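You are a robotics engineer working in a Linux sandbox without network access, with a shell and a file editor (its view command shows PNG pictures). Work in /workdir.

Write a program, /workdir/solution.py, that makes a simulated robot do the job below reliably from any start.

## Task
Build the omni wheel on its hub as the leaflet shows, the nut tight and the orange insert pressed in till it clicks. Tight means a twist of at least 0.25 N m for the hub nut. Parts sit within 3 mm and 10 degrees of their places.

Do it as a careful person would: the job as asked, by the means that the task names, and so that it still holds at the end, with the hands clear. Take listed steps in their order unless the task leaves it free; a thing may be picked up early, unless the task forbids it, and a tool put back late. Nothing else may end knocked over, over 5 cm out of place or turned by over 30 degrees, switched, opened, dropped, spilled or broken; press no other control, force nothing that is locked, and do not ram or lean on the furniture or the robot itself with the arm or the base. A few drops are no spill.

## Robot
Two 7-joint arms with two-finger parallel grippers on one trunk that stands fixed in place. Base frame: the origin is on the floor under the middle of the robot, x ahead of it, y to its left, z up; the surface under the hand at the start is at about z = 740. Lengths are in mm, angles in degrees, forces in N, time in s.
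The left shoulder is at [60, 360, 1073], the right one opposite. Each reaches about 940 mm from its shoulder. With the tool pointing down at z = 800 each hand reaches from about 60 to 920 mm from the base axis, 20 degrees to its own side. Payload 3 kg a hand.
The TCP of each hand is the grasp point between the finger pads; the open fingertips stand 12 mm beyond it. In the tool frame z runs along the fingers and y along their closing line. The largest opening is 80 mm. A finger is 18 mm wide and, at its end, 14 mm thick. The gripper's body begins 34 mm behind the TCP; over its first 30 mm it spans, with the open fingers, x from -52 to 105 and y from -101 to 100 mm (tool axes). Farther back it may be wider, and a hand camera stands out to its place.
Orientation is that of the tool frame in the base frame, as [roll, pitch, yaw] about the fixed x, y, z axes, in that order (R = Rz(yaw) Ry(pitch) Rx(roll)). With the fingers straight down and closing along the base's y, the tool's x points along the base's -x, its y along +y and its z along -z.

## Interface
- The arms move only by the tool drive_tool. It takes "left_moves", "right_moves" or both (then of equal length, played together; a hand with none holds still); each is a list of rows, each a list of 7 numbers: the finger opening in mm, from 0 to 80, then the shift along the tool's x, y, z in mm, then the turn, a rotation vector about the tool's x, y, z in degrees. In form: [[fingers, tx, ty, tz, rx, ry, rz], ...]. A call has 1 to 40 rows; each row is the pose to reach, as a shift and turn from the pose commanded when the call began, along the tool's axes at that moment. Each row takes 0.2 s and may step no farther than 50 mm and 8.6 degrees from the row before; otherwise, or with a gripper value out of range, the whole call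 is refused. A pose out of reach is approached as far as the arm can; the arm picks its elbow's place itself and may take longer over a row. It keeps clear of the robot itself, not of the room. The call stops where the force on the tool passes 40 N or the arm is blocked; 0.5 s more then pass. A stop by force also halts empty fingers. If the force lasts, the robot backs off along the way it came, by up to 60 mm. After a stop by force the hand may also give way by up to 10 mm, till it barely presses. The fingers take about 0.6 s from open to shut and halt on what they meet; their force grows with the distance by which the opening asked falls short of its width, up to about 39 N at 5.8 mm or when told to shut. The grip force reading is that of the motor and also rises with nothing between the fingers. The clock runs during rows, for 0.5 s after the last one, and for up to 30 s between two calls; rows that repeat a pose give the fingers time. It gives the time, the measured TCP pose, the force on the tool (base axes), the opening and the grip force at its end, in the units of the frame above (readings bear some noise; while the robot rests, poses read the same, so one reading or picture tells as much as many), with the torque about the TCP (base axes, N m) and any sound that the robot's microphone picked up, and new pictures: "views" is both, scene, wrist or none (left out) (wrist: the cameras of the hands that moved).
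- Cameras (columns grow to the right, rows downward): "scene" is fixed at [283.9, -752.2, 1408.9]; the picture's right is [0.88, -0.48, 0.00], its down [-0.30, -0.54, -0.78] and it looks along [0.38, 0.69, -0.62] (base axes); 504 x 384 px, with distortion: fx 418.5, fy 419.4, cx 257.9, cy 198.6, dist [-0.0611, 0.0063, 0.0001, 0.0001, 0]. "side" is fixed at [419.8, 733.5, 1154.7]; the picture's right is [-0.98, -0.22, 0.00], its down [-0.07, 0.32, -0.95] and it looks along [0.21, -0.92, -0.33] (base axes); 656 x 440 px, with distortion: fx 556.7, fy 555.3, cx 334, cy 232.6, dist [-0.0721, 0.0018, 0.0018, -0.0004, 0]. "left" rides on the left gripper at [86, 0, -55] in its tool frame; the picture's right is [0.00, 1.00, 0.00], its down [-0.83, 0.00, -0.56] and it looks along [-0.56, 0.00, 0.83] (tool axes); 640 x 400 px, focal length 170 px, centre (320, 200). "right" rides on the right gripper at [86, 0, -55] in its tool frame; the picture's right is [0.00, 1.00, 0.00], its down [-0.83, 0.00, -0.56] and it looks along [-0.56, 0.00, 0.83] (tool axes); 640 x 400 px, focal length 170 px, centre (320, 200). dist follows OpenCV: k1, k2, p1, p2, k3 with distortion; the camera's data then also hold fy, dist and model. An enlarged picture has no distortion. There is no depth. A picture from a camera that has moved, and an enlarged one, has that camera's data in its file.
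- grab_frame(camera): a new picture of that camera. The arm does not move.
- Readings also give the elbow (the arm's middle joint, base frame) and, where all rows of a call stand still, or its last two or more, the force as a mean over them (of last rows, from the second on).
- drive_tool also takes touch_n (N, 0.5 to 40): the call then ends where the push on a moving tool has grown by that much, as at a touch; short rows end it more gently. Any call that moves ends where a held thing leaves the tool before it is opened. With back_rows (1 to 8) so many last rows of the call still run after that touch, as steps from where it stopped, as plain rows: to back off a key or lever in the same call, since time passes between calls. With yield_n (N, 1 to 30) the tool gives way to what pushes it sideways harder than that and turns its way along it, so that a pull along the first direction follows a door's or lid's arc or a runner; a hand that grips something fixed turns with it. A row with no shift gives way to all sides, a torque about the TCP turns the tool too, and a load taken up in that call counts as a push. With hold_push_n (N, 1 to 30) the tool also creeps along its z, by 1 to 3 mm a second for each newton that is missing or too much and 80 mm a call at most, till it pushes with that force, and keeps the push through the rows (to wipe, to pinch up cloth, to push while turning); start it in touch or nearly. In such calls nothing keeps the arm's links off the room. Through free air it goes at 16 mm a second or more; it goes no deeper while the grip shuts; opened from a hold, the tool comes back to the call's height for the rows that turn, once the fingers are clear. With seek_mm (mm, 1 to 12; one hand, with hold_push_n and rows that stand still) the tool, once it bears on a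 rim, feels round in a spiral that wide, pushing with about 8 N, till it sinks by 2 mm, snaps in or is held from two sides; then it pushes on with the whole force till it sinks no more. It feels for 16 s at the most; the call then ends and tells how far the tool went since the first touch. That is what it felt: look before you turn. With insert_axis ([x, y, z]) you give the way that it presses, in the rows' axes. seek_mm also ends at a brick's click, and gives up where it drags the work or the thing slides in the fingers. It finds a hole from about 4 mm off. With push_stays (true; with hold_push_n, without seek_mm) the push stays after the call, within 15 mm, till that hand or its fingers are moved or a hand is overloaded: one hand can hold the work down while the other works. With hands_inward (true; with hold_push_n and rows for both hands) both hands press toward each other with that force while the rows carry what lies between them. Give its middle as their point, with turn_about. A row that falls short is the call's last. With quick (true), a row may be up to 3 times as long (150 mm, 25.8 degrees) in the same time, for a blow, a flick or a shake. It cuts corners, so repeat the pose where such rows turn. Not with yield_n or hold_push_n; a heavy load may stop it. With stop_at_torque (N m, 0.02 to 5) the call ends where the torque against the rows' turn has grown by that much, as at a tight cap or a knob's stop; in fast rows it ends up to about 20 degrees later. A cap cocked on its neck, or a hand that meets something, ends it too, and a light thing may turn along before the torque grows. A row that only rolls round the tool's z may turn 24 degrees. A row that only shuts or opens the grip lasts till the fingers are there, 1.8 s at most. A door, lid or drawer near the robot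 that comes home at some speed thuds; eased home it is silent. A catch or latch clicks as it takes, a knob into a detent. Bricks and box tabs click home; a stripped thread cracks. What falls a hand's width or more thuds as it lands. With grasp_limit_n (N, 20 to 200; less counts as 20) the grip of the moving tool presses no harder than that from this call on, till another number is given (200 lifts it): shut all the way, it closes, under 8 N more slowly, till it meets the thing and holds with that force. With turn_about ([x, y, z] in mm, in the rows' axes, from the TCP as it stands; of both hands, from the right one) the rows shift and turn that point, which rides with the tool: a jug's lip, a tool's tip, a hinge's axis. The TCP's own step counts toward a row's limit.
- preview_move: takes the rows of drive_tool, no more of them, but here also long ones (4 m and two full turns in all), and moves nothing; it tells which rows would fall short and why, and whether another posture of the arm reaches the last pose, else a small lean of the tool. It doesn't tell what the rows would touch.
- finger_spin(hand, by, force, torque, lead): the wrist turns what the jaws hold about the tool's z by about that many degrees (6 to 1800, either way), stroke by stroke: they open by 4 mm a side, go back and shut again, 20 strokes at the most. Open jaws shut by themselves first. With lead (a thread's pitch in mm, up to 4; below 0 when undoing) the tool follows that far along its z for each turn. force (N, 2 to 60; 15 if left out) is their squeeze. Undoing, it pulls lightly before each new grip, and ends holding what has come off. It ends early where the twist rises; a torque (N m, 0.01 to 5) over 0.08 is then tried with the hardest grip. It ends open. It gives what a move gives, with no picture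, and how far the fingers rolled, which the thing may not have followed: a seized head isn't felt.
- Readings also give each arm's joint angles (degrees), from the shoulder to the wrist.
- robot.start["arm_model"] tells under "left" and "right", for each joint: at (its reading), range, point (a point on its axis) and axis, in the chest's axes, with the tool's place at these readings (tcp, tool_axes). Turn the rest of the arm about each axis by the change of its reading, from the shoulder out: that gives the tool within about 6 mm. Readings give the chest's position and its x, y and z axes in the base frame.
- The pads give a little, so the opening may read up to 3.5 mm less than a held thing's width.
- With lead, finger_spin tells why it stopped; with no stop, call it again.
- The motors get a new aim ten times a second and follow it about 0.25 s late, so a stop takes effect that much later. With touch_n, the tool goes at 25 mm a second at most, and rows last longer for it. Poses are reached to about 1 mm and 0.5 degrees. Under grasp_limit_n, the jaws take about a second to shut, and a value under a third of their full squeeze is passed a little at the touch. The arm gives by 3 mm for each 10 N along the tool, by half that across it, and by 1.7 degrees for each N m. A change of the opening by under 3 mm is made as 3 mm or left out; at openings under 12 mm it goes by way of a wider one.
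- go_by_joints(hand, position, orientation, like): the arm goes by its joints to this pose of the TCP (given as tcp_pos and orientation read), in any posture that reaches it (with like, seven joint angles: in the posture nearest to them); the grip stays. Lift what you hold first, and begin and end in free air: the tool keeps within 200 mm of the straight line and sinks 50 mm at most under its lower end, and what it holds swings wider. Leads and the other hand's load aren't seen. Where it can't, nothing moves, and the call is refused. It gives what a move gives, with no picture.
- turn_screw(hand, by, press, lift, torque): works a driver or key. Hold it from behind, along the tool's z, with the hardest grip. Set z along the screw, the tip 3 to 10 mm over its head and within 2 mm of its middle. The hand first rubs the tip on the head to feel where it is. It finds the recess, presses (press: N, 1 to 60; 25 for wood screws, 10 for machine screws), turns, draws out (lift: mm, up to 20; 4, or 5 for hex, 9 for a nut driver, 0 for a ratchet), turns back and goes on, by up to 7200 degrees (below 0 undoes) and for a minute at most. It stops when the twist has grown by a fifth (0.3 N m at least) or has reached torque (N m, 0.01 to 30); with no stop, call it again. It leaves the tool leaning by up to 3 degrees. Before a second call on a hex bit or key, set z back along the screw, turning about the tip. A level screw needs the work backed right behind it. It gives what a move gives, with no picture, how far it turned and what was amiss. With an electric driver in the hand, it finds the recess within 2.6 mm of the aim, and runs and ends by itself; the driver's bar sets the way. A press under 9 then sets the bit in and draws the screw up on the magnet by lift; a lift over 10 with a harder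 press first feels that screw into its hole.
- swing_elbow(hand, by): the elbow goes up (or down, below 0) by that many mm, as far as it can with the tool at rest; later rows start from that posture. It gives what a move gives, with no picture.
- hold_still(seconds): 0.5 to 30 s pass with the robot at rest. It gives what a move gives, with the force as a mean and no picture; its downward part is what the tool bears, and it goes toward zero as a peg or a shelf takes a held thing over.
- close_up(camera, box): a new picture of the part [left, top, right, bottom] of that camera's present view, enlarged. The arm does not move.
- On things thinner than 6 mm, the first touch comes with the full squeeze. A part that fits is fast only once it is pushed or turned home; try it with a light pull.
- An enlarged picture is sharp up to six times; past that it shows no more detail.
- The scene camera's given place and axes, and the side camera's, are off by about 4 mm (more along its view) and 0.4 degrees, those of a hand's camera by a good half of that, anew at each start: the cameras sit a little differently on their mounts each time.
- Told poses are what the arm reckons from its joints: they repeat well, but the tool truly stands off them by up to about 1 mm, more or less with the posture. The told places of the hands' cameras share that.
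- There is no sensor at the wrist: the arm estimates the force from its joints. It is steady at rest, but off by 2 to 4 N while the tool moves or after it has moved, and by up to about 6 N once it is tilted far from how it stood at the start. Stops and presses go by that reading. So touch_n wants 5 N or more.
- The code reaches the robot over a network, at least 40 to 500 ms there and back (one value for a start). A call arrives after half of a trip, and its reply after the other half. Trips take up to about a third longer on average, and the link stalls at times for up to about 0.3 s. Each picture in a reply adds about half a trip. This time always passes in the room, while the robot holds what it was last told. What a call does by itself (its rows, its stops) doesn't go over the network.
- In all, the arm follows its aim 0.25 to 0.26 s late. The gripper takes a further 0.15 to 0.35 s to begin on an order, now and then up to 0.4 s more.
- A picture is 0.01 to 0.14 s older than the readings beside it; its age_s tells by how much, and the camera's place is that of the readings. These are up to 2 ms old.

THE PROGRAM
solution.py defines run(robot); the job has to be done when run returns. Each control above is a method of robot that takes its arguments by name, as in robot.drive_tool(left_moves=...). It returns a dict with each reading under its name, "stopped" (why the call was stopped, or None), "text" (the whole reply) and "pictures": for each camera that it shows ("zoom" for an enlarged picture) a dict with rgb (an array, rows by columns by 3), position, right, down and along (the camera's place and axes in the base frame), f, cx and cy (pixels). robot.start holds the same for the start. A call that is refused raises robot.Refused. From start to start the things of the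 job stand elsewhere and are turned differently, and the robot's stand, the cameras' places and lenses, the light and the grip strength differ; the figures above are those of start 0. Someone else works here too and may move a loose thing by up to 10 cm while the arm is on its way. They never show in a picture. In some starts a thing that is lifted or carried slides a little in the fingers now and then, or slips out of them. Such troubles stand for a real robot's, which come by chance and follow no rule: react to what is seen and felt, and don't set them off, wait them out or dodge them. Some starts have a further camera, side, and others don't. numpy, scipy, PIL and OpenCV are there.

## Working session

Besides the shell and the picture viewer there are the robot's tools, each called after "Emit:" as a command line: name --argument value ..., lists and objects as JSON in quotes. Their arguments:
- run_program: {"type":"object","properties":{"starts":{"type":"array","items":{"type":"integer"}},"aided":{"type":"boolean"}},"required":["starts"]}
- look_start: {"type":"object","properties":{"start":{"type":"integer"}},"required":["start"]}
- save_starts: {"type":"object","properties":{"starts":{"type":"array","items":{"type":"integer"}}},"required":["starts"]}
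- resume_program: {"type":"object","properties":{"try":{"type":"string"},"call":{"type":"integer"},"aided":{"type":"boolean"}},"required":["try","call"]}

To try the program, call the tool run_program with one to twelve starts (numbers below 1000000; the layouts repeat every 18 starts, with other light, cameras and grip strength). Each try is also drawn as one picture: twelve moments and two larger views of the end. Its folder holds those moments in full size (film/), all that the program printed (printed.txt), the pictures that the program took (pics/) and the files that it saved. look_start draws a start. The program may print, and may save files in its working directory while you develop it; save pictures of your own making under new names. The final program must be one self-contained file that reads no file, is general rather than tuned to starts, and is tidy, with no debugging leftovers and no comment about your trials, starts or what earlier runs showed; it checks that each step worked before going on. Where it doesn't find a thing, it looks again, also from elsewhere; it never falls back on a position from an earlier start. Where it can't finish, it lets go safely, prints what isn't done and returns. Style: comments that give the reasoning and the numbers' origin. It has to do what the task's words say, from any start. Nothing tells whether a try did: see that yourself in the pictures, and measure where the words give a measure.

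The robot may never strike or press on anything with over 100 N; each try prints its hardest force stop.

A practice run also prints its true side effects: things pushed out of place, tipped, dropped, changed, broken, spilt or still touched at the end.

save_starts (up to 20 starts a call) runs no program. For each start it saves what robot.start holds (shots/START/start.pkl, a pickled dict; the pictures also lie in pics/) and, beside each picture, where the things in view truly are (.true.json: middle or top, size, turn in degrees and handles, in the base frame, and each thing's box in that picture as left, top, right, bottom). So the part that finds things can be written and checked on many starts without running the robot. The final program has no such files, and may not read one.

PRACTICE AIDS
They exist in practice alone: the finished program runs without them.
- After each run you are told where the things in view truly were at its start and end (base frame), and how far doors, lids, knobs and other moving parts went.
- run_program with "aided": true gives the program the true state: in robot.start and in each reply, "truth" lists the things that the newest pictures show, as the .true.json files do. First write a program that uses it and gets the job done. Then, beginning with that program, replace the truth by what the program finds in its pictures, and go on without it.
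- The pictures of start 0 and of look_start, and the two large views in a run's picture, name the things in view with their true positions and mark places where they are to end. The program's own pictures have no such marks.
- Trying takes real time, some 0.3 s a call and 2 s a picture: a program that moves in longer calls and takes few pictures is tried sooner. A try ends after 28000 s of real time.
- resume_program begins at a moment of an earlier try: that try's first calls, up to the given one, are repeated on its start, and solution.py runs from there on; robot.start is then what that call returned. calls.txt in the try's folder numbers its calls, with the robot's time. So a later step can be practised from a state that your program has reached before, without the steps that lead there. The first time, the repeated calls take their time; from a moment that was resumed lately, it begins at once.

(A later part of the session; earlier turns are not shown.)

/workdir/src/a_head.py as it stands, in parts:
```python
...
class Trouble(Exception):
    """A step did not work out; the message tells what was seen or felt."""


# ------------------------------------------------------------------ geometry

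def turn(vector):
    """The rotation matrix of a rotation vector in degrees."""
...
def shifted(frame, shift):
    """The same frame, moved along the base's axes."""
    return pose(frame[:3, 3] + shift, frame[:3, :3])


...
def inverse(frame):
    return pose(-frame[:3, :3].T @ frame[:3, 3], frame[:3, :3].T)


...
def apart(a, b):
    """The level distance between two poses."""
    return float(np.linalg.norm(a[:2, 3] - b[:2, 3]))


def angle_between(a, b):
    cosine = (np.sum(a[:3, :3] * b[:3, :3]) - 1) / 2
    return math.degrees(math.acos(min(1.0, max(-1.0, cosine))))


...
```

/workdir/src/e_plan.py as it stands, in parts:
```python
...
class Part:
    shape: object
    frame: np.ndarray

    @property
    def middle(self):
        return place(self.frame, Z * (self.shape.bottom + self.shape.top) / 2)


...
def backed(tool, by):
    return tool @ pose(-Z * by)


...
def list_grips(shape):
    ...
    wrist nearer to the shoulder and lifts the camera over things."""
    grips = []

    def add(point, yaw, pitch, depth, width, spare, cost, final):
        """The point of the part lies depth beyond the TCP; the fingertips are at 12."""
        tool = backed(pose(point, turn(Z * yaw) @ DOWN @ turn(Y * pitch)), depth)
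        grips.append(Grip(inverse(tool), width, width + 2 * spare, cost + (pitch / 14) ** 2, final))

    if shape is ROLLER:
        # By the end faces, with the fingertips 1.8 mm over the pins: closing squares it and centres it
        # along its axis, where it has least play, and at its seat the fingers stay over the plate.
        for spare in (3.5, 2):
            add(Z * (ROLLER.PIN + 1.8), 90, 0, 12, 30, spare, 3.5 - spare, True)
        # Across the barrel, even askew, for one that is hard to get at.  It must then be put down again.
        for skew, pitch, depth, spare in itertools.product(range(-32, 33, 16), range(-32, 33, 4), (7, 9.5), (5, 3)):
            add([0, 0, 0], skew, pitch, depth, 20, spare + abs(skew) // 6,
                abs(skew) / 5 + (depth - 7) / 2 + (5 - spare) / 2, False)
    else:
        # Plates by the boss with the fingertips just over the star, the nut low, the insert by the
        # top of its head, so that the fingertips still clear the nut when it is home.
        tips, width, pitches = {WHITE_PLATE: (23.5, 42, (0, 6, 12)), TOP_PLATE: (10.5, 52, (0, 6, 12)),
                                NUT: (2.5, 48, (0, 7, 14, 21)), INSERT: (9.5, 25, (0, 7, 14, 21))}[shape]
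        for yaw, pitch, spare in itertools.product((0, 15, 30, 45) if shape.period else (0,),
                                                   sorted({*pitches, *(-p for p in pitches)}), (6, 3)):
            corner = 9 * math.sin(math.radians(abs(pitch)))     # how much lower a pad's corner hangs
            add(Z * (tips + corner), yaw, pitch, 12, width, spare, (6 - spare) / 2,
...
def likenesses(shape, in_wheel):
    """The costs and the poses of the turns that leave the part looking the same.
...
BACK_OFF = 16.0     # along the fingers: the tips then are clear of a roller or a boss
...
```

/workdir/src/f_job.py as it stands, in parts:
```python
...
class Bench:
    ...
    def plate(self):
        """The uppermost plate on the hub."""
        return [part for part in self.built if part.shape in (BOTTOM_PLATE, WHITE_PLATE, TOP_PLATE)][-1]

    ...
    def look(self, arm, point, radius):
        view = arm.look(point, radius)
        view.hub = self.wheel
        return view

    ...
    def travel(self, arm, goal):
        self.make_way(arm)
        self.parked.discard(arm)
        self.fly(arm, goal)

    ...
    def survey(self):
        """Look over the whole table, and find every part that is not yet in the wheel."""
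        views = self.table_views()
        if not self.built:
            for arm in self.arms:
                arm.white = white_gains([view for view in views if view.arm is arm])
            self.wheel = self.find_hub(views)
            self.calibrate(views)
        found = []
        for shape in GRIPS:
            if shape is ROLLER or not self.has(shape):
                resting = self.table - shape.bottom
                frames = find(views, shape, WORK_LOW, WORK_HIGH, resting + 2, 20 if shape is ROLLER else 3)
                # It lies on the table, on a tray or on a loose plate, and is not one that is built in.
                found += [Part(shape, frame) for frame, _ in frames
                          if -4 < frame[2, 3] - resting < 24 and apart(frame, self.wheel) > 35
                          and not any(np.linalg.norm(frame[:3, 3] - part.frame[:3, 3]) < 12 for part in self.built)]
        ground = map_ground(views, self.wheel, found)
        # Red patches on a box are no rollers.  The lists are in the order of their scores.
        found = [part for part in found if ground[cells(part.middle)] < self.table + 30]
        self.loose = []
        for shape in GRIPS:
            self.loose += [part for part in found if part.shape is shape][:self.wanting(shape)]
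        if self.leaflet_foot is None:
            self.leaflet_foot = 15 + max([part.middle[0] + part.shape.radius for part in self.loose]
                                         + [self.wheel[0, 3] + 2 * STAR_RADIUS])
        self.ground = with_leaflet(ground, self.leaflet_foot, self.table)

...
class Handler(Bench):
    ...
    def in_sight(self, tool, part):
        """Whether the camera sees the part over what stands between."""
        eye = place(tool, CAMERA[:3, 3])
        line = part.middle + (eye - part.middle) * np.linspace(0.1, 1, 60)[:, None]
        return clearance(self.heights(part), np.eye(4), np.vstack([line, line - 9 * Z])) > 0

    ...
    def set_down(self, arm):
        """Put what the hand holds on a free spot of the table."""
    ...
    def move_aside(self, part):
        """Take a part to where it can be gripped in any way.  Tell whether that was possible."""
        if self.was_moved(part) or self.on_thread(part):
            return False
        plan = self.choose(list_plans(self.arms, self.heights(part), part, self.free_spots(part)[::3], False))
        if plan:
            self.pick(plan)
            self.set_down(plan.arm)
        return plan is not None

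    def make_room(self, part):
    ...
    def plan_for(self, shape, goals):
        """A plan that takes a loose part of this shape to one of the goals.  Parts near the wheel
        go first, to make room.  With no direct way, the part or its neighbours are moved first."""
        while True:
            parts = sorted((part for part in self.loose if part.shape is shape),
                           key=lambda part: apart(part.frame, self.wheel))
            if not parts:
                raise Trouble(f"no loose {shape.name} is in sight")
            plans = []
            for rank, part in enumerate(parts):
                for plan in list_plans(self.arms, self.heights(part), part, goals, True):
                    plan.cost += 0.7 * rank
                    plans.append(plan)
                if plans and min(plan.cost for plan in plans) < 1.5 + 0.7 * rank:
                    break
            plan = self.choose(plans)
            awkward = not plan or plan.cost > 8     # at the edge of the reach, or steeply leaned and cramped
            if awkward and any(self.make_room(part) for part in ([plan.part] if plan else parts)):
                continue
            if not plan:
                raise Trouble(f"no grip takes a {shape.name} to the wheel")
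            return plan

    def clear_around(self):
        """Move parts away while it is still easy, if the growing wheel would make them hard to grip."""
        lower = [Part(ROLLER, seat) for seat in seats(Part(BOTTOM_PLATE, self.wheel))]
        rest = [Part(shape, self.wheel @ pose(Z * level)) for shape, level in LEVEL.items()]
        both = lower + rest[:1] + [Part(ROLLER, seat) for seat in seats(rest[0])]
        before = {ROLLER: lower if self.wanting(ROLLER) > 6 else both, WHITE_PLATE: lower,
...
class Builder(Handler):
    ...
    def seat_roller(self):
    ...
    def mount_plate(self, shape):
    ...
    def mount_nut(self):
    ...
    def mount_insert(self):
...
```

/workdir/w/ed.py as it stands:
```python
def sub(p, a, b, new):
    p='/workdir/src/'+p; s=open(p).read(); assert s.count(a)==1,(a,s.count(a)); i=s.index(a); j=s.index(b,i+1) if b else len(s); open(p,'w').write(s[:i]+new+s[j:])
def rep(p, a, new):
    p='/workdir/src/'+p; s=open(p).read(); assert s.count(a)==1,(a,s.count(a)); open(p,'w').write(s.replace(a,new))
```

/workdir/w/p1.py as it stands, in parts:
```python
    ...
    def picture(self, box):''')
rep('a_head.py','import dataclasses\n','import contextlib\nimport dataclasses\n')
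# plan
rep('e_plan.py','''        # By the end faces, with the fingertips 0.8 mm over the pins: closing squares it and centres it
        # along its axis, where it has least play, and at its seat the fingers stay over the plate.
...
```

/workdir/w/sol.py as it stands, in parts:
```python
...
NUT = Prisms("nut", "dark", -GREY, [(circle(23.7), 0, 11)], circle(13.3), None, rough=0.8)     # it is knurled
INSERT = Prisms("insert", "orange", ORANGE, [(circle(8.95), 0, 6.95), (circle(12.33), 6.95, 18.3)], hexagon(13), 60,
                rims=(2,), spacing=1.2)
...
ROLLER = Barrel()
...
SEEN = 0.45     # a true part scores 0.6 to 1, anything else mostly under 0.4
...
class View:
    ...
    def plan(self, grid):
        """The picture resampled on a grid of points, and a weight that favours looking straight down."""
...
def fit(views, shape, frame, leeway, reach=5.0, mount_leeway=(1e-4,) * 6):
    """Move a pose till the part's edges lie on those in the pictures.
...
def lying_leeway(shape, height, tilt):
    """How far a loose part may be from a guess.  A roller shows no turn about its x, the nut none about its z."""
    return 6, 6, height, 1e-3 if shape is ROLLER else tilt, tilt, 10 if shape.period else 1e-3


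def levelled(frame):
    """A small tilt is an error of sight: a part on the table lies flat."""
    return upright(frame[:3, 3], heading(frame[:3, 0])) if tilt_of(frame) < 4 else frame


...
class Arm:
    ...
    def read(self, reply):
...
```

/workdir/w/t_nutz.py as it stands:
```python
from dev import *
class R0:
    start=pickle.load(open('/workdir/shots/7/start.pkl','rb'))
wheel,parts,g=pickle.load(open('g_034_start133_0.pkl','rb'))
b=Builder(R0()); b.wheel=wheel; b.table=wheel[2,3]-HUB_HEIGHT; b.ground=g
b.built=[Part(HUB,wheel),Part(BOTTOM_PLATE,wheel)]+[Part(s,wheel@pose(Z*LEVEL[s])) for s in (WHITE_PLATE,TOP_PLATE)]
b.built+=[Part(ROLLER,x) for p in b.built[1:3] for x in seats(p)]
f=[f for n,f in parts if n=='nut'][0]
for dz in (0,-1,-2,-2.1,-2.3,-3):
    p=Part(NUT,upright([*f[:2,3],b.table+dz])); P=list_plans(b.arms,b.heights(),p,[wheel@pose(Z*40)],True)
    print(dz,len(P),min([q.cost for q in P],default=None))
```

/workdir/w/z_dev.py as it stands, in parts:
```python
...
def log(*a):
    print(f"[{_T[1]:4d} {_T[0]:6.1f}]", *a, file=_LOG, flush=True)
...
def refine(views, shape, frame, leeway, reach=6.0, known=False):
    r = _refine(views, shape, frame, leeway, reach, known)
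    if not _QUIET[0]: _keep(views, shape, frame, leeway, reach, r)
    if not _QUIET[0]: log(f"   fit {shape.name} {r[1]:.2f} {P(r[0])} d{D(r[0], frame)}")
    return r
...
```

View /workdir/w/m.png

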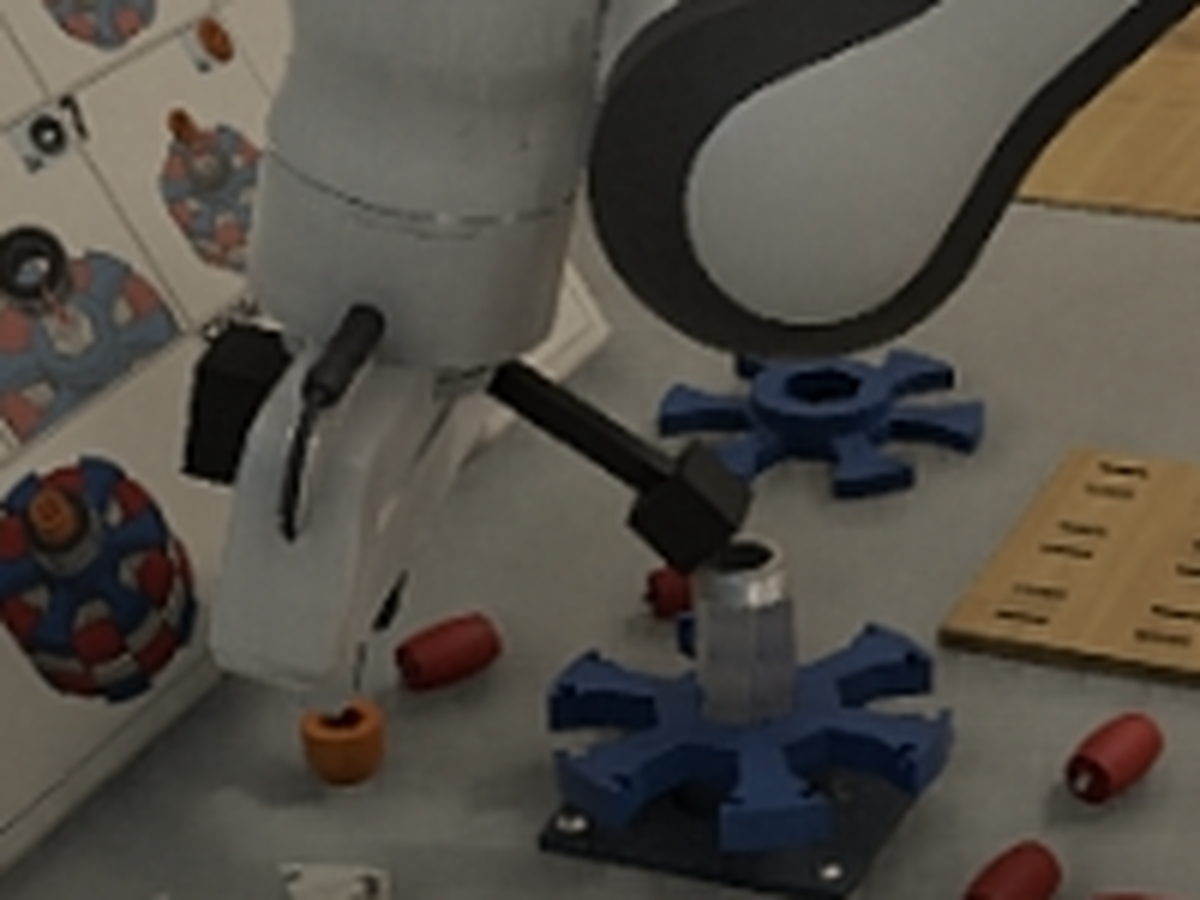

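```bash
cd /workdir; python - <<'E'
import re,glob,collections,numpy as np
D=collections.defaultdict(list)
for f in sorted(glob.glob('runs/02[4-9]_*/log.txt')+glob.glob('runs/03[0-2]_*/log.txt')):
    t=open(f).read()
    for name,sc,d,r in re.findall(r'PICK (nut|insert|white plate|top plate|roller) \w+ c.*\n.*fit \1 (\S+) .* d\[([^\]]*)\]\[([^\]]*)\]',t):
        if float(sc)>.45: D[name].append((np.linalg.norm(np.array(d.split(),float)[:2]),np.linalg.norm(np.array(r.split(),float))))
for k,v in D.items():
    v=np.array(v); print(k,len(v),'shift',np.percentile(v[:,0],[50,95,100]).round(1),'turn',np.percentile(v[:,1],[50,90,95,100]).round(1),'top',np.sort(v[:,1])[-10:].round())
E
grep -n "def pick" -A 40 src/f_job.py | head -44; grep -n "def tool_for" -A 12 src/f_job.py
```

```text
roller 589 shift [0.7 2.4 6. ] turn [ 0.5  3.2  4.3 37.8] top [ 7.  7.  7.  9. 11. 14. 15. 17. 19. 38.]
white plate 49 shift [0.4 1.1 1.6] turn [0.1 0.2 0.3 0.4] top [0. 0. 0. 0. 0. 0. 0. 0. 0. 0.]
top plate 50 shift [0.3 1.  1.3] turn [0.1 0.3 0.3 0.4] top [0. 0. 0. 0. 0. 0. 0. 0. 0. 0.]
nut 69 shift [0.8 2.9 4.8] turn [0.3 1.3 3.7 7.8] top [1. 1. 1. 1. 2. 3. 4. 5. 5. 8.]
insert 82 shift [1.2 2.8 3.9] turn [ 1.8  5.7  9.2 35.1] top [ 6.  6.  6.  6.  7.  9. 12. 16. 16. 35.]
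208:    def pick(self, plan):
209-        arm, part, grip = plan.arm, plan.part, plan.grip
210-        relative = inverse(part.frame) @ plan.pick
211-        stands = [shifted(backed(plan.pick, BACK_OFF), Z * rise) for rise in (35, 70, 110)]
212-        arm.opening = grip.opening
213-        self.travel(arm, next((tool for tool in stands if self.in_sight(tool, part)), stands[-1]))
214-
215-        # The part may have been moved since the survey, so it is measured again from near.
216-        view = self.look(arm, part.middle, part.shape.radius + 14)
217-        frame, score = refine([view], part.shape, part.frame, lying_leeway(part.shape, 0.7, 4))
218-        if score > SEEN:
219-            part.frame = levelled(frame)
220-        elif not any(apart(part.frame, other) < 3 for other in self.unseen):
221-            self.unseen.append(part.frame)      # if a new survey finds it here again, that is trusted
222-            raise Trouble(f"the {part.shape.name} is no longer where it was")
223-        tool = part.frame @ relative
224-        near = backed(tool, BACK_OFF)
225-        stopped = arm.line(shifted(near, Z * 20)) or arm.align(near, 0.8, touch_n=10, step=5)
226-        stopped = stopped or arm.line(tool, step=2.5, touch_n=7)
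227-        if stopped and arm.off(tool) > 2.5:
228-            raise Trouble(f"the hand met something on its way down to the {part.shape.name}")
229-        arm.set_opening(0)
230-        for _ in range(2):
231-            if part.shape is ROLLER and grip.final and arm.width > 32:      # too low: they closed on the pins
232-                arm.set_opening(grip.opening + 1)
233-                arm.line(backed(arm.pose, 1.7))
234-                arm.set_opening(0)
235-        # The pads give, so the opening reads up to 3.5 mm under the part's width.
236-        if not grip.width - 4.5 < arm.width < grip.opening - 3:
237-            raise Trouble(f"the fingers closed to {arm.width} mm on the {part.shape.name}")
238-        held = inverse(arm.pose) @ tool @ grip.held
239-        held[1, 3] = grip.held[1, 3]    # closing has centred it, and has squared a roller
240-        if part.shape is ROLLER:
241-            held[:3, :3] = grip.held[:3, :3]
242-        self.loose.remove(part)
243-        arm.load, arm.grip = part, dataclasses.replace(grip, held=held, width=max(grip.width, round(arm.width + 1)))
244-
245-    def measure_held(self, arm):
246-        """Where the part truly sits between the fingers; it may have slid."""
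247-        shape, guess = arm.load.shape, arm.pose @ arm.grip.held
248-        centre = place(guess, Z * (shape.bottom + shape.top) / 2)
393:    def tool_for(self, arm, goal, planned):
394-        """The tool pose that puts the part, as it is now held, at the goal.  Of the turns that
395-        leave the part looking the same, the one nearest to the planned pose is taken."""
396-        shape, tool = arm.load.shape, goal @ inverse(arm.grip.held)
397-        options = [goal @ turned @ inverse(goal) @ tool for turned in likenesses(shape, True)[1]]
398-        if shape is ROLLER or shape is NUT:     # round things may be turned freely about their axis
399-            axis = goal[:3, 0] if shape is ROLLER else goal[:3, 2]
400-            rest = [axis * (axis @ turn_vector(planned[:3, :3] @ option[:3, :3].T)) for option in options]
401-            options = [turned_about(option, goal[:3, 3], by) for option, by in zip(options, rest)]
402-        return min(options, key=lambda option: angle_between(option, planned))
403-
404-    def is_filled(self, views, seat):
405-        """A pin that rests on the plate beside its notch would lift the roller's middle by 2.2 mm,
```

```bash
cd /workdir; 
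PYTHONPATH=w python - <<'E'
from ed import *
rep('a_head.py','''    """A step did not work out; the message tells what was seen or felt."""
''','''    """A step did not work out; the message tells what was seen or felt."""


class Outdated(Exception):
    """A close look has corrected a part's pose so much that its grip must be planned anew."""
''')
rep('e_plan.py','''    frame: np.ndarray

    @property
    def middle''','''    frame: np.ndarray
    seen_near: bool = False

    @property
    def middle''')
sub('f_job.py','    def pick(self, plan):','        near = backed(tool, BACK_OFF)','''    def aim(self, plan):
        """The part may have been moved since the survey, so it is measured again from near.
        Gives the tool pose that takes it."""
        arm, part = plan.arm, plan.part
        relative = inverse(part.frame) @ plan.pick
        stands = [shifted(backed(plan.pick, BACK_OFF), Z * rise) for rise in (35, 70, 110)]
        arm.opening = plan.grip.opening
        self.travel(arm, next((tool for tool in stands if self.in_sight(tool, part)), stands[-1]))
        view = self.look(arm, part.middle, part.shape.radius + 14)
        frame, score = refine([view], part.shape, part.frame, lying_leeway(part.shape, 0.7, 4))
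        if score > SEEN:
            part.frame = levelled(frame)
        elif not any(apart(part.frame, other) < 3 for other in self.unseen):
            self.unseen.append(part.frame)      # if a new survey finds it here again, that is trusted
            raise Trouble(f"the {part.shape.name} is no longer where it was")
        tool = min((part.frame @ turned @ relative for turned in likenesses(part.shape, False)[1]),
                   key=lambda option: angle_between(option, plan.pick))
        # A turn of 4 degrees swings the camera by 7 mm, and the plan may not have room for that.
        if not part.seen_near and angle_between(tool, plan.pick) > 4:
            part.seen_near = True
            raise Outdated
        return tool

    def pick(self, plan):
        arm, part, grip = plan.arm, plan.part, plan.grip
        tool = self.aim(plan)
''')
rep('f_job.py','''        if plan:
            self.pick(plan)
            self.set_down(plan.arm)
        return plan is not None
''','''        if not plan:
            return False
        try:
            self.pick(plan)
        except Outdated:
            return self.move_aside(part)
        self.set_down(plan.arm)
        return True
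''')
rep('f_job.py','''            if shape is ROLLER:
                self.seat_roller()
            elif shape is NUT:
                self.mount_nut()
            elif shape is INSERT:
                self.mount_insert()
            else:
                self.clear_around()
                self.mount_plate(shape)
''','''            with contextlib.suppress(Outdated):
                if shape is ROLLER:
                    self.seat_roller()
                elif shape is NUT:
                    self.mount_nut()
                elif shape is INSERT:
                    self.mount_insert()
                else:
                    self.clear_around()
                    self.mount_plate(shape)
''')
rep('f_job.py','''                # It lies on the table, on a tray or on a loose plate, and is not one that is built in.
                found += [Part(shape, frame) for frame, _ in frames
                          if -4 < frame[2, 3] - resting < 24 and apart(frame, self.wheel) > 35
''','''                # A loose part lies on the table, a tray or a loose plate.  Heights seen from so far up are
                # good to 4 mm; one under the table's top is raised to it, or no grip would seem to fit.
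                found += [Part(shape, shifted(frame, Z * max(0.0, resting - frame[2, 3]))) for frame, _ in frames
                          if -6 < frame[2, 3] - resting < 24 and apart(frame, self.wheel) > 35
''')
E
grep -q Outdated w/z_dev.py || cat >> w/z_dev.py <<'E'
Outdated.__init__ = lambda s: log("OUTDATED")
E
./build.sh dev; awk 'length>119 {print FILENAME":"FNR": "length": "$0}' src/*.py; cd w; python t_nutz.py | head -1
```

```text
1766 solution.py
0 32 0.09479131969972718
```

Emit:
run_program --starts '[126,133,138,139,140,141,142,143,144,145,146,147]'

```text
start 126: the program ran to its end; ended at 812 s after 472 calls; force stops 0; side effects: none; picture: runs/037_start126/film.png
truly, at the start (base frame, mm): white middle plate middle [757.0, 72.0, 755.0], turned 104.0 degrees; blue top plate middle [766.0, -336.0, 749.0], turned -170.0 degrees; red roller middle [810.0, -124.0, 750.0], turned 154.0 degrees; red roller middle [638.0, 201.0, 750.0], turned -120.0 degrees; red roller middle [486.0, -174.0, 750.0], turned 107.0 degrees; red roller middle [595.0, -51.0, 750.0], turned -11.0 degrees; red roller middle [553.0, -44.0, 750.0], turned -81.0 degrees; red roller middle [540.0, -134.0, 750.0], turned -12.0 degrees; red roller middle [380.0, -25.0, 750.0], turned 75.0 degrees; red roller middle [752.0, -190.0, 750.0], turned 132.0 degrees; red roller middle [453.0, -9.0, 750.0], turned 72.0 degrees; red roller middle [551.0, -303.0, 750.0], turned -10.0 degrees; red roller middle [588.0, -130.0, 750.0], turned -15.0 degrees; red roller middle [446.0, -345.0, 750.0], turned -56.0 degrees; hub nut middle [518.0, -298.0, 745.0], turned -81.0 degrees; orange hub insert middle [813.0, -63.0, 749.0], turned -60.0 degrees
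truly, at the end (base frame, mm): white middle plate middle [690.0, -90.0, 788.0], turned 90.0 degrees; blue top plate middle [690.0, -90.0, 804.0], turned -150.0 degrees; red roller middle [638.0, -90.0, 792.0], turned 180.0 degrees; red roller middle [664.0, -45.0, 792.0], turned -60.0 degrees; red roller middle [735.0, -63.0, 770.0], turned -150.0 degrees; red roller middle [645.0, -64.0, 770.0], turned -30.0 degrees; red roller middle [645.0, -116.0, 770.0], turned -150.0 degrees; red roller middle [690.0, -38.0, 770.0], turned 90.0 degrees; red roller middle [664.0, -135.0, 792.0], turned 59.0 degrees; red roller middle [689.0, -142.0, 770.0], turned 90.0 degrees; red roller middle [715.0, -45.0, 792.0], turned 60.0 degrees; red roller middle [742.0, -89.0, 792.0], turned 0.0 degrees; red roller middle [735.0, -116.0, 770.0], turned -30.0 degrees; red roller middle [716.0, -135.0, 792.0], turned -60.0 degrees; hub nut middle [690.0, -90.0, 818.0], turned -87.0 degrees; orange hub insert middle [690.0, -90.0, 825.0], turned -89.0 degrees
The wheel is built.
calls 472 time 811.9

start 133: the program ran to its end; ended at 808 s after 465 calls; force stops 0; side effects: none; picture: runs/037_start133/film.png
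truly, at the start (base frame, mm): white middle plate middle [773.0, 132.0, 755.0], turned 107.0 degrees; blue top plate middle [788.0, -401.0, 749.0], turned -1.0 degrees; red roller middle [461.0, 67.0, 750.0], turned -3.0 degrees; red roller middle [818.0, -67.0, 750.0], turned 98.0 degrees; red roller middle [720.0, -234.0, 750.0], turned -100.0 degrees; red roller middle [564.0, 213.0, 750.0], turned -171.0 degrees; red roller middle [518.0, 151.0, 750.0], turned 141.0 degrees; red roller middle [498.0, -57.0, 750.0], turned 115.0 degrees; red roller middle [459.0, -109.0, 750.0], turned 109.0 degrees; red roller middle [446.0, -43.0, 750.0], turned 165.0 degrees; red roller middle [542.0, -148.0, 750.0], turned -65.0 degrees; red roller middle [589.0, -422.0, 750.0], turned -11.0 degrees; red roller middle [827.0, -196.0, 750.0], turned 76.0 degrees; red roller middle [509.0, -263.0, 750.0], turned 169.0 degrees; hub nut middle [573.0, -44.0, 745.0], turned -113.0 degrees; orange hub insert middle [808.0, -130.0, 749.0], turned -153.0 degrees
truly, at the end (base frame, mm): white middle plate middle [690.0, -90.0, 788.0], turned 90.0 degrees; blue top plate middle [690.0, -90.0, 804.0], turned 30.0 degrees; red roller middle [638.0, -90.0, 792.0], turned 0.0 degrees; red roller middle [664.0, -135.0, 792.0], turned 60.0 degrees; red roller middle [690.0, -142.0, 770.0], turned -90.0 degrees; red roller middle [717.0, -45.0, 792.0], turned -120.0 degrees; red roller middle [664.0, -45.0, 792.0], turned 120.0 degrees; red roller middle [735.0, -116.0, 770.0], turned 150.0 degrees; red roller middle [645.0, -115.0, 770.0], turned 29.0 degrees; red roller middle [690.0, -37.0, 770.0], turned -91.0 degrees; red roller middle [645.0, -63.0, 770.0], turned -30.0 degrees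; red roller middle [743.0, -89.0, 792.0], turned 0.0 degrees; red roller middle [717.0, -135.0, 792.0], turned 120.0 degrees; red roller middle [736.0, -64.0, 770.0], turned -151.0 degrees; hub nut middle [690.0, -90.0, 818.0], turned -67.0 degrees; orange hub insert middle [690.0, -90.0, 825.0], turned 150.0 degrees
The wheel is built.
calls 465 time 807.6

start 138: the program ran to its end; ended at 649 s after 339 calls; force stops 0; side effects: none; picture: runs/037_start138/film.png
truly, at the start (base frame, mm): white middle plate middle [766.0, 252.0, 755.0], turned 30.0 degrees; blue top plate middle [780.0, -102.0, 749.0], turned -95.0 degrees; red roller middle [472.0, 105.0, 750.0], turned -27.0 degrees; red roller middle [470.0, 51.0, 750.0], turned 98.0 degrees; red roller middle [533.0, 53.0, 750.0], turned 2.0 degrees; red roller middle [526.0, 313.0, 750.0], turned -96.0 degrees; red roller middle [494.0, 172.0, 750.0], turned 116.0 degrees; red roller middle [625.0, 334.0, 750.0], turned -157.0 degrees; red roller middle [410.0, 161.0, 750.0], turned 21.0 degrees; red roller middle [581.0, 55.0, 750.0], turned -17.0 degrees; red roller middle [769.0, -219.0, 750.0], turned 77.0 degrees; red roller middle [530.0, -103.0, 750.0], turned 168.0 degrees; red roller middle [573.0, -260.0, 750.0], turned 51.0 degrees; red roller middle [493.0, -13.0, 750.0], turned -4.0 degrees; hub nut middle [823.0, 18.0, 745.0], turned -4.0 degrees; orange hub insert middle [647.0, -230.0, 749.0], turned 55.0 degrees
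truly, at the end (base frame, mm): white middle plate middle [723.0, 167.0, 775.0], turned 25.0 degrees; blue top plate middle [780.0, -102.0, 749.0], turned -95.0 degrees; red roller middle [737.0, 37.0, 770.0], turned -27.0 degrees; red roller middle [686.0, 112.0, 770.0], turned 93.0 degrees; red roller middle [733.0, 88.0, 770.0], turned -147.0 degrees; red roller middle [526.0, 313.0, 750.0], turned -96.0 degrees; red roller middle [694.0, 8.0, 770.0], turned 93.0 degrees; red roller middle [625.0, 334.0, 750.0], turned -157.0 degrees; red roller middle [410.0, 161.0, 750.0], turned 21.0 degrees; red roller middle [644.0, 83.0, 770.0], turned -27.0 degrees; red roller middle [769.0, -219.0, 750.0], turned 77.0 degrees; red roller middle [512.0, -18.0, 750.0], turned -136.0 degrees; red roller middle [573.0, -260.0, 750.0], turned 51.0 degrees; red roller middle [647.0, 31.0, 770.0], turned 34.0 degrees; hub nut middle [502.0, -183.0, 745.0], turned -34.0 degrees; orange hub insert middle [647.0, -230.0, 749.0], turned 55.0 degrees
Looking again, since the white plate slipped from the fingers
Looking again, since the bottom plate on the hub could not be made out
Looking again, since no loose white plate is in sight
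Looking again, since no loose white plate is in sight
Looking again, since no loose white plate is in sight
Not done. Still to be fitted: 6 x roller, 1 x white plate, 1 x top plate, 1 x nut, 1 x insert.
calls 339 time 648.6

start 139: the program ran to its end; ended at 854 s after 403 calls; force stops 1, the hardest at 40 N; side effects: none; picture: runs/037_start139/film.png
truly, at the start (base frame, mm): white middle plate middle [784.0, 277.0, 755.0], turned -12.0 degrees; blue top plate middle [764.0, -161.0, 749.0], turned 87.0 degrees; red roller middle [633.0, 392.0, 750.0], turned 127.0 degrees; red roller middle [659.0, 186.0, 758.0], turned 96.0 degrees; red roller middle [478.0, 176.0, 750.0], turned -109.0 degrees; red roller middle [819.0, 66.0, 750.0], turned 8.0 degrees; red roller middle [522.0, 25.0, 750.0], turned 4.0 degrees; red roller middle [405.0, 235.0, 750.0], turned 110.0 degrees; red roller middle [445.0, -89.0, 750.0], turned 158.0 degrees; red roller middle [605.0, -232.0, 750.0], turned -135.0 degrees; red roller middle [588.0, -190.0, 750.0], turned 40.0 degrees; red roller middle [716.0, 169.0, 750.0], turned -64.0 degrees; red roller middle [544.0, -36.0, 750.0], turned -170.0 degrees; red roller middle [444.0, 58.0, 750.0], turned -11.0 degrees; hub nut middle [817.0, 153.0, 745.0], turned -180.0 degrees; orange hub insert middle [449.0, -32.0, 749.0], turned 96.0 degrees
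truly, at the end (base frame, mm): white middle plate middle [690.0, 60.0, 788.0], turned -30.0 degrees; blue top plate middle [690.0, 60.0, 804.0], turned 89.0 degrees; red roller middle [716.0, 105.0, 792.0], turned 59.0 degrees; red roller middle [735.0, 85.0, 770.0], turned 29.0 degrees; red roller middle [689.0, 8.0, 770.0], turned -91.0 degrees; red roller middle [638.0, 61.0, 792.0], turned 179.0 degrees; red roller middle [644.0, 35.0, 770.0], turned 29.0 degrees; red roller middle [664.0, 105.0, 792.0], turned 120.0 degrees; red roller middle [742.0, 59.0, 792.0], turned 180.0 degrees; red roller middle [716.0, 15.0, 792.0], turned -61.0 degrees; red roller middle [663.0, 16.0, 792.0], turned 60.0 degrees; red roller middle [691.0, 113.0, 770.0], turned -91.0 degrees; red roller middle [645.0, 87.0, 770.0], turned 149.0 degrees; red roller middle [735.0, 33.0, 770.0], turned -31.0 degrees; hub nut middle [690.0, 60.0, 818.0], turned 138.0 degrees; orange hub insert middle [690.0, 60.0, 825.0], turned 88.0 degrees
The wheel is built.
calls 403 time 854.2

start 140: the program ran to its end; ended at 723 s after 405 calls; force stops 0; side effects: none; picture: runs/037_start140/film.png
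truly, at the start (base frame, mm): white middle plate middle [777.0, 349.0, 755.0], turned 74.0 degrees; blue top plate middle [775.0, -116.0, 749.0], turned -112.0 degrees; red roller middle [710.0, 213.0, 750.0], turned -92.0 degrees; red roller middle [567.0, 397.0, 750.0], turned 128.0 degrees; red roller middle [588.0, 153.0, 750.0], turned -82.0 degrees; red roller middle [554.0, 62.0, 750.0], turned 105.0 degrees; red roller middle [516.0, 293.0, 750.0], turned -55.0 degrees; red roller middle [834.0, 232.0, 750.0], turned -78.0 degrees; red roller middle [696.0, -236.0, 750.0], turned 134.0 degrees; red roller middle [418.0, -68.0, 750.0], turned -57.0 degrees; red roller middle [485.0, -42.0, 750.0], turned -124.0 degrees; red roller middle [523.0, 199.0, 750.0], turned -65.0 degrees; red roller middle [452.0, 78.0, 750.0], turned 82.0 degrees; red roller middle [558.0, -45.0, 750.0], turned 165.0 degrees; hub nut middle [797.0, 54.0, 745.0], turned 20.0 degrees; orange hub insert middle [800.0, 135.0, 749.0], turned -147.0 degrees
truly, at the end (base frame, mm): white middle plate middle [690.0, 110.0, 788.0], turned 30.0 degrees; blue top plate middle [690.0, 110.0, 804.0], turned -90.0 degrees; red roller middle [690.0, 162.0, 770.0], turned -90.0 degrees; red roller middle [638.0, 110.0, 792.0], turned 180.0 degrees; red roller middle [645.0, 136.0, 770.0], turned -30.0 degrees; red roller middle [735.0, 136.0, 770.0], turned 30.0 degrees; red roller middle [716.0, 155.0, 792.0], turned -120.0 degrees; red roller middle [645.0, 84.0, 770.0], turned 30.0 degrees; red roller middle [717.0, 65.0, 792.0], turned 120.0 degrees; red roller middle [664.0, 65.0, 792.0], turned 60.0 degrees; red roller middle [743.0, 110.0, 792.0], turned 180.0 degrees; red roller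 middle [690.0, 58.0, 770.0], turned -90.0 degrees; red roller middle [664.0, 155.0, 792.0], turned 120.0 degrees; red roller middle [736.0, 84.0, 770.0], turned 150.0 degrees; hub nut middle [690.0, 110.0, 818.0], turned 6.0 degrees; orange hub insert middle [690.0, 110.0, 825.0], turned -150.0 degrees
The wheel is built.
calls 405 time 722.5

start 141: the program ran to its end; ended at 916 s after 481 calls; force stops 0; side effects: none; picture: runs/037_start141/film.png
truly, at the start (base frame, mm): white middle plate middle [764.0, 379.0, 755.0], turned 147.0 degrees; blue top plate middle [799.0, -116.0, 749.0], turned 179.0 degrees; red roller middle [494.0, 245.0, 750.0], turned -92.0 degrees; red roller middle [501.0, 203.0, 750.0], turned -99.0 degrees; red roller middle [754.0, 213.0, 750.0], turned -44.0 degrees; red roller middle [823.0, 190.0, 750.0], turned 180.0 degrees; red roller middle [793.0, 99.0, 750.0], turned -79.0 degrees; red roller middle [720.0, 221.0, 750.0], turned 146.0 degrees; red roller middle [675.0, -228.0, 750.0], turned -93.0 degrees; red roller middle [615.0, -205.0, 750.0], turned 20.0 degrees; red roller middle [529.0, 138.0, 750.0], turned -98.0 degrees; red roller middle [496.0, -37.0, 750.0], turned 98.0 degrees; red roller middle [738.0, 14.0, 750.0], turned -5.0 degrees; red roller middle [444.0, 188.0, 750.0], turned -11.0 degrees; hub nut middle [608.0, 148.0, 745.0], turned -143.0 degrees; orange hub insert middle [522.0, 52.0, 749.0], turned -28.0 degrees
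truly, at the end (base frame, mm): white middle plate middle [690.0, 110.0, 788.0], turned 150.0 degrees; blue top plate middle [690.0, 110.0, 804.0], turned -150.0 degrees; red roller middle [735.0, 85.0, 770.0], turned 150.0 degrees; red roller middle [645.0, 84.0, 770.0], turned 30.0 degrees; red roller middle [716.0, 156.0, 792.0], turned -120.0 degrees; red roller middle [645.0, 137.0, 770.0], turned 150.0 degrees; red roller middle [690.0, 58.0, 770.0], turned -90.0 degrees; red roller middle [664.0, 156.0, 792.0], turned 120.0 degrees; red roller middle [716.0, 65.0, 792.0], turned -60.0 degrees; red roller middle [664.0, 65.0, 792.0], turned 60.0 degrees; red roller middle [690.0, 162.0, 770.0], turned -90.0 degrees; red roller middle [638.0, 110.0, 792.0], turned 180.0 degrees; red roller middle [735.0, 137.0, 770.0], turned 30.0 degrees; red roller middle [742.0, 111.0, 792.0], turned 0.0 degrees; hub nut middle [690.0, 110.0, 818.0], turned -141.0 degrees; orange hub insert middle [690.0, 110.0, 825.0], turned -29.0 degrees
The wheel is built.
calls 481 time 915.4

start 142: the program ran to its end; ended at 941 s after 482 calls; force stops 0; side effects: none; picture: runs/037_start142/film.png
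truly, at the start (base frame, mm): white middle plate middle [751.0, 290.0, 755.0], turned -84.0 degrees; blue top plate middle [750.0, -33.0, 749.0], turned -97.0 degrees; red roller middle [532.0, 449.0, 750.0], turned 20.0 degrees; red roller middle [627.0, 254.0, 758.0], turned 89.0 degrees; red roller middle [528.0, 240.0, 750.0], turned 135.0 degrees; red roller middle [532.0, 384.0, 750.0], turned 13.0 degrees; red roller middle [455.0, 268.0, 750.0], turned -160.0 degrees; red roller middle [418.0, 104.0, 750.0], turned 2.0 degrees; red roller middle [527.0, 57.0, 750.0], turned -65.0 degrees; red roller middle [624.0, -214.0, 750.0], turned -66.0 degrees; red roller middle [574.0, -134.0, 758.0], turned -2.0 degrees; red roller middle [596.0, 45.0, 750.0], turned 89.0 degrees; red roller middle [516.0, -27.0, 750.0], turned 158.0 degrees; red roller middle [811.0, 61.0, 750.0], turned -86.0 degrees; hub nut middle [526.0, 159.0, 745.0], turned -19.0 degrees; orange hub insert middle [526.0, -134.0, 749.0], turned -49.0 degrees
truly, at the end (base frame, mm): white middle plate middle [690.0, 110.0, 788.0], turned -90.0 degrees; blue top plate middle [690.0, 110.0, 804.0], turned -90.0 degrees; red roller middle [717.0, 65.0, 792.0], turned -60.0 degrees; red roller middle [735.0, 136.0, 770.0], turned 30.0 degrees; red roller middle [645.0, 84.0, 770.0], turned -150.0 degrees; red roller middle [664.0, 155.0, 792.0], turned -60.0 degrees; red roller middle [742.0, 110.0, 792.0], turned -180.0 degrees; red roller middle [735.0, 84.0, 770.0], turned -30.0 degrees; red roller middle [645.0, 136.0, 770.0], turned -30.0 degrees; red roller middle [664.0, 65.0, 792.0], turned -120.0 degrees; red roller middle [638.0, 111.0, 792.0], turned 180.0 degrees; red roller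 middle [690.0, 162.0, 770.0], turned 90.0 degrees; red roller middle [691.0, 58.0, 770.0], turned 90.0 degrees; red roller middle [716.0, 156.0, 792.0], turned -120.0 degrees; hub nut middle [690.0, 110.0, 818.0], turned -18.0 degrees; orange hub insert middle [690.0, 110.0, 825.0], turned -28.0 degrees
Looking again, since the fingers closed to 0.0 mm on the roller
The wheel is built.
calls 482 time 940.5

start 143: the program ran to its end; ended at 902 s after 464 calls; force stops 0; side effects: none; picture: runs/037_start143/film.png
truly, at the start (base frame, mm): white middle plate middle [768.0, 252.0, 755.0], turned -76.0 degrees; blue top plate middle [754.0, -74.0, 749.0], turned 0.0 degrees; red roller middle [622.0, 330.0, 750.0], turned 45.0 degrees; red roller middle [785.0, 127.0, 750.0], turned -36.0 degrees; red roller middle [528.0, 70.0, 750.0], turned 42.0 degrees; red roller middle [586.0, 193.0, 758.0], turned 65.0 degrees; red roller middle [442.0, 91.0, 750.0], turned 30.0 degrees; red roller middle [523.0, -14.0, 750.0], turned 16.0 degrees; red roller middle [430.0, 186.0, 750.0], turned 85.0 degrees; red roller middle [519.0, -71.0, 750.0], turned -85.0 degrees; red roller middle [525.0, -201.0, 750.0], turned -36.0 degrees; red roller middle [617.0, -287.0, 750.0], turned -172.0 degrees; red roller middle [744.0, -254.0, 750.0], turned 27.0 degrees; red roller middle [424.0, -37.0, 750.0], turned 77.0 degrees; hub nut middle [465.0, 262.0, 745.0], turned 10.0 degrees; orange hub insert middle [814.0, 54.0, 749.0], turned -7.0 degrees
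truly, at the end (base frame, mm): white middle plate middle [690.0, 60.0, 788.0], turned -90.0 degrees; blue top plate middle [690.0, 60.0, 804.0], turned 30.0 degrees; red roller middle [735.0, 34.0, 770.0], turned -30.0 degrees; red roller middle [665.0, 105.0, 792.0], turned -60.0 degrees; red roller middle [645.0, 34.0, 770.0], turned 30.0 degrees; red roller middle [690.0, 112.0, 770.0], turned 90.0 degrees; red roller middle [690.0, 8.0, 770.0], turned 90.0 degrees; red roller middle [736.0, 86.0, 770.0], turned 30.0 degrees; red roller middle [742.0, 60.0, 792.0], turned 0.0 degrees; red roller middle [645.0, 86.0, 770.0], turned -30.0 degrees; red roller middle [639.0, 60.0, 792.0], turned 0.0 degrees; red roller middle [717.0, 15.0, 792.0], turned -60.0 degrees; red roller middle [665.0, 15.0, 792.0], turned 60.0 degrees; red roller middle [717.0, 105.0, 792.0], turned 60.0 degrees; hub nut middle [690.0, 60.0, 818.0], turned 8.0 degrees; orange hub insert middle [690.0, 60.0, 825.0], turned 32.0 degrees
The wheel is built.
calls 464 time 901.4

start 144: the program ran to its end; ended at 783 s after 421 calls; force stops 0; side effects: none; picture: runs/037_start144/film.png
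truly, at the start (base frame, mm): white middle plate middle [757.0, 71.0, 755.0], turned 104.0 degrees; blue top plate middle [766.0, -336.0, 749.0], turned -170.0 degrees; red roller middle [810.0, -124.0, 750.0], turned 154.0 degrees; red roller middle [638.0, 201.0, 750.0], turned -120.0 degrees; red roller middle [486.0, -174.0, 750.0], turned 107.0 degrees; red roller middle [595.0, -52.0, 750.0], turned -11.0 degrees; red roller middle [553.0, -44.0, 750.0], turned -81.0 degrees; red roller middle [540.0, -134.0, 750.0], turned -12.0 degrees; red roller middle [380.0, -26.0, 750.0], turned 75.0 degrees; red roller middle [752.0, -190.0, 750.0], turned 132.0 degrees; red roller middle [453.0, -9.0, 750.0], turned 72.0 degrees; red roller middle [551.0, -303.0, 750.0], turned -10.0 degrees; red roller middle [588.0, -130.0, 750.0], turned -15.0 degrees; red roller middle [446.0, -345.0, 750.0], turned -56.0 degrees; hub nut middle [517.0, -298.0, 745.0], turned -81.0 degrees; orange hub insert middle [813.0, -64.0, 749.0], turned -60.0 degrees
truly, at the end (base frame, mm): white middle plate middle [690.0, -90.0, 788.0], turned 90.0 degrees; blue top plate middle [690.0, -90.0, 804.0], turned -150.0 degrees; red roller middle [665.0, -135.0, 792.0], turned 60.0 degrees; red roller middle [639.0, -90.0, 792.0], turned -180.0 degrees; red roller middle [690.0, -38.0, 770.0], turned 90.0 degrees; red roller middle [645.0, -64.0, 770.0], turned -30.0 degrees; red roller middle [645.0, -116.0, 770.0], turned -150.0 degrees; red roller middle [735.0, -64.0, 770.0], turned 30.0 degrees; red roller middle [664.0, -45.0, 792.0], turned 120.0 degrees; red roller middle [690.0, -142.0, 770.0], turned 90.0 degrees; red roller middle [716.0, -45.0, 792.0], turned 60.0 degrees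; red roller middle [742.0, -90.0, 792.0], turned 0.0 degrees; red roller middle [735.0, -116.0, 770.0], turned -30.0 degrees; red roller middle [717.0, -135.0, 792.0], turned -60.0 degrees; hub nut middle [690.0, -90.0, 818.0], turned -107.0 degrees; orange hub insert middle [690.0, -90.0, 825.0], turned -29.0 degrees
The wheel is built.
calls 421 time 782.7

start 145: the program ran to its end; ended at 727 s after 421 calls; force stops 0; side effects: none; picture: runs/037_start145/film.png
truly, at the start (base frame, mm): white middle plate middle [779.0, 166.0, 755.0], turned -20.0 degrees; blue top plate middle [767.0, -163.0, 749.0], turned -167.0 degrees; red roller middle [849.0, 297.0, 750.0], turned 89.0 degrees; red roller middle [599.0, 70.0, 750.0], turned 163.0 degrees; red roller middle [582.0, -5.0, 750.0], turned 15.0 degrees; red roller middle [458.0, 47.0, 750.0], turned -44.0 degrees; red roller middle [680.0, 300.0, 750.0], turned -121.0 degrees; red roller middle [642.0, 336.0, 750.0], turned 55.0 degrees; red roller middle [566.0, -80.0, 750.0], turned -59.0 degrees; red roller middle [657.0, -101.0, 758.0], turned -96.0 degrees; red roller middle [600.0, -222.0, 758.0], turned -87.0 degrees; red roller middle [658.0, -327.0, 750.0], turned 155.0 degrees; red roller middle [422.0, -201.0, 750.0], turned 58.0 degrees; red roller middle [532.0, -264.0, 750.0], turned 76.0 degrees; hub nut middle [492.0, -68.0, 745.0], turned -34.0 degrees; orange hub insert middle [524.0, -185.0, 749.0], turned 66.0 degrees
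truly, at the end (base frame, mm): white middle plate middle [690.0, 10.0, 788.0], turned -30.0 degrees; blue top plate middle [690.0, 10.0, 804.0], turned -150.0 degrees; red roller middle [742.0, 10.0, 792.0], turned 0.0 degrees; red roller middle [645.0, 36.0, 770.0], turned 150.0 degrees; red roller middle [646.0, -16.0, 770.0], turned 30.0 degrees; red roller middle [690.0, 62.0, 770.0], turned -90.0 degrees; red roller middle [735.0, 36.0, 770.0], turned -150.0 degrees; red roller middle [717.0, 55.0, 792.0], turned 60.0 degrees; red roller middle [735.0, -15.0, 770.0], turned -30.0 degrees; red roller middle [690.0, -41.0, 770.0], turned -90.0 degrees; red roller middle [717.0, -35.0, 792.0], turned -60.0 degrees; red roller middle [638.0, 10.0, 792.0], turned -180.0 degrees; red roller middle [664.0, 55.0, 792.0], turned 120.0 degrees; red roller middle [664.0, -35.0, 792.0], turned 60.0 degrees; hub nut middle [690.0, 10.0, 818.0], turned -32.0 degrees; orange hub insert middle [690.0, 10.0, 825.0], turned 91.0 degrees
The wheel is built.
calls 421 time 727.0

start 146: the program ran to its end; ended at 995 s after 464 calls; force stops 0; side effects: none; picture: runs/037_start146/film.png
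truly, at the start (base frame, mm): white middle plate middle [774.0, 202.0, 755.0], turned 90.0 degrees; blue top plate middle [749.0, -185.0, 749.0], turned 177.0 degrees; red roller middle [484.0, -108.0, 750.0], turned -74.0 degrees; red roller middle [465.0, 101.0, 750.0], turned 32.0 degrees; red roller middle [596.0, 273.0, 750.0], turned 86.0 degrees; red roller middle [672.0, 269.0, 750.0], turned 100.0 degrees; red roller middle [785.0, 62.0, 750.0], turned 168.0 degrees; red roller middle [538.0, 47.0, 750.0], turned -135.0 degrees; red roller middle [738.0, -291.0, 750.0], turned -78.0 degrees; red roller middle [810.0, -344.0, 750.0], turned -48.0 degrees; red roller middle [563.0, -358.0, 750.0], turned -22.0 degrees; red roller middle [798.0, -6.0, 750.0], turned -49.0 degrees; red roller middle [468.0, 8.0, 750.0], turned 83.0 degrees; red roller middle [562.0, -1.0, 750.0], turned 83.0 degrees; hub nut middle [413.0, -151.0, 745.0], turned 93.0 degrees; orange hub insert middle [816.0, -85.0, 749.0], turned 101.0 degrees
truly, at the end (base frame, mm): white middle plate middle [690.0, -39.0, 788.0], turned 90.0 degrees; blue top plate middle [690.0, -39.0, 804.0], turned -150.0 degrees; red roller middle [690.0, 13.0, 770.0], turned -90.0 degrees; red roller middle [743.0, -39.0, 792.0], turned 0.0 degrees; red roller middle [716.0, 6.0, 792.0], turned 61.0 degrees; red roller middle [665.0, -85.0, 792.0], turned -120.0 degrees; red roller middle [645.0, -13.0, 770.0], turned 150.0 degrees; red roller middle [645.0, -66.0, 770.0], turned -150.0 degrees; red roller middle [717.0, -84.0, 792.0], turned -60.0 degrees; red roller middle [664.0, 6.0, 792.0], turned -60.0 degrees; red roller middle [638.0, -40.0, 792.0], turned 0.0 degrees; red roller middle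 [736.0, -65.0, 770.0], turned -30.0 degrees; red roller middle [736.0, -14.0, 770.0], turned 30.0 degrees; red roller middle [691.0, -91.0, 770.0], turned 90.0 degrees; hub nut middle [690.0, -40.0, 818.0], turned 109.0 degrees; orange hub insert middle [690.0, -40.0, 825.0], turned 151.0 degrees
Looking again, since the nut slipped from the fingers
The wheel is built.
calls 464 time 995.1

start 147: the program ran to its end; ended at 804 s after 431 calls; force stops 0; side effects: none; picture: runs/037_start147/film.png
truly, at the start (base frame, mm): white middle plate middle [767.0, 173.0, 755.0], turned 91.0 degrees; blue top plate middle [771.0, -187.0, 749.0], turned -3.0 degrees; red roller middle [516.0, 340.0, 750.0], turned -83.0 degrees; red roller middle [686.0, 321.0, 750.0], turned 58.0 degrees; red roller middle [522.0, 16.0, 750.0], turned 68.0 degrees; red roller middle [462.0, 155.0, 750.0], turned 110.0 degrees; red roller middle [822.0, -65.0, 750.0], turned 9.0 degrees; red roller middle [760.0, 284.0, 750.0], turned -48.0 degrees; red roller middle [746.0, -77.0, 750.0], turned -87.0 degrees; red roller middle [703.0, -300.0, 750.0], turned -12.0 degrees; red roller middle [455.0, 17.0, 750.0], turned -32.0 degrees; red roller middle [798.0, 1.0, 750.0], turned 63.0 degrees; red roller middle [528.0, -222.0, 750.0], turned 3.0 degrees; red roller middle [640.0, -185.0, 758.0], turned -34.0 degrees; hub nut middle [458.0, -211.0, 745.0], turned 12.0 degrees; orange hub insert middle [590.0, -24.0, 749.0], turned 110.0 degrees
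truly, at the end (base frame, mm): white middle plate middle [690.0, 10.0, 788.0], turned 90.0 degrees; blue top plate middle [690.0, 10.0, 804.0], turned 30.0 degrees; red roller middle [717.0, 55.0, 792.0], turned -120.0 degrees; red roller middle [665.0, 56.0, 792.0], turned -60.0 degrees; red roller middle [645.0, -16.0, 770.0], turned 30.0 degrees; red roller middle [735.0, 37.0, 770.0], turned 30.0 degrees; red roller middle [638.0, 11.0, 792.0], turned 0.0 degrees; red roller middle [742.0, 10.0, 792.0], turned 180.0 degrees; red roller middle [690.0, -42.0, 770.0], turned -90.0 degrees; red roller middle [716.0, -34.0, 792.0], turned -60.0 degrees; red roller middle [645.0, 36.0, 770.0], turned -30.0 degrees; red roller middle [690.0, 62.0, 770.0], turned 90.0 degrees; red roller middle [664.0, -34.0, 792.0], turned 60.0 degrees; red roller middle [735.0, -16.0, 770.0], turned -30.0 degrees; hub nut middle [690.0, 10.0, 818.0], turned 13.0 degrees; orange hub insert middle [690.0, 10.0, 825.0], turned 151.0 degrees
The wheel is built.
calls 431 time 803.4
```

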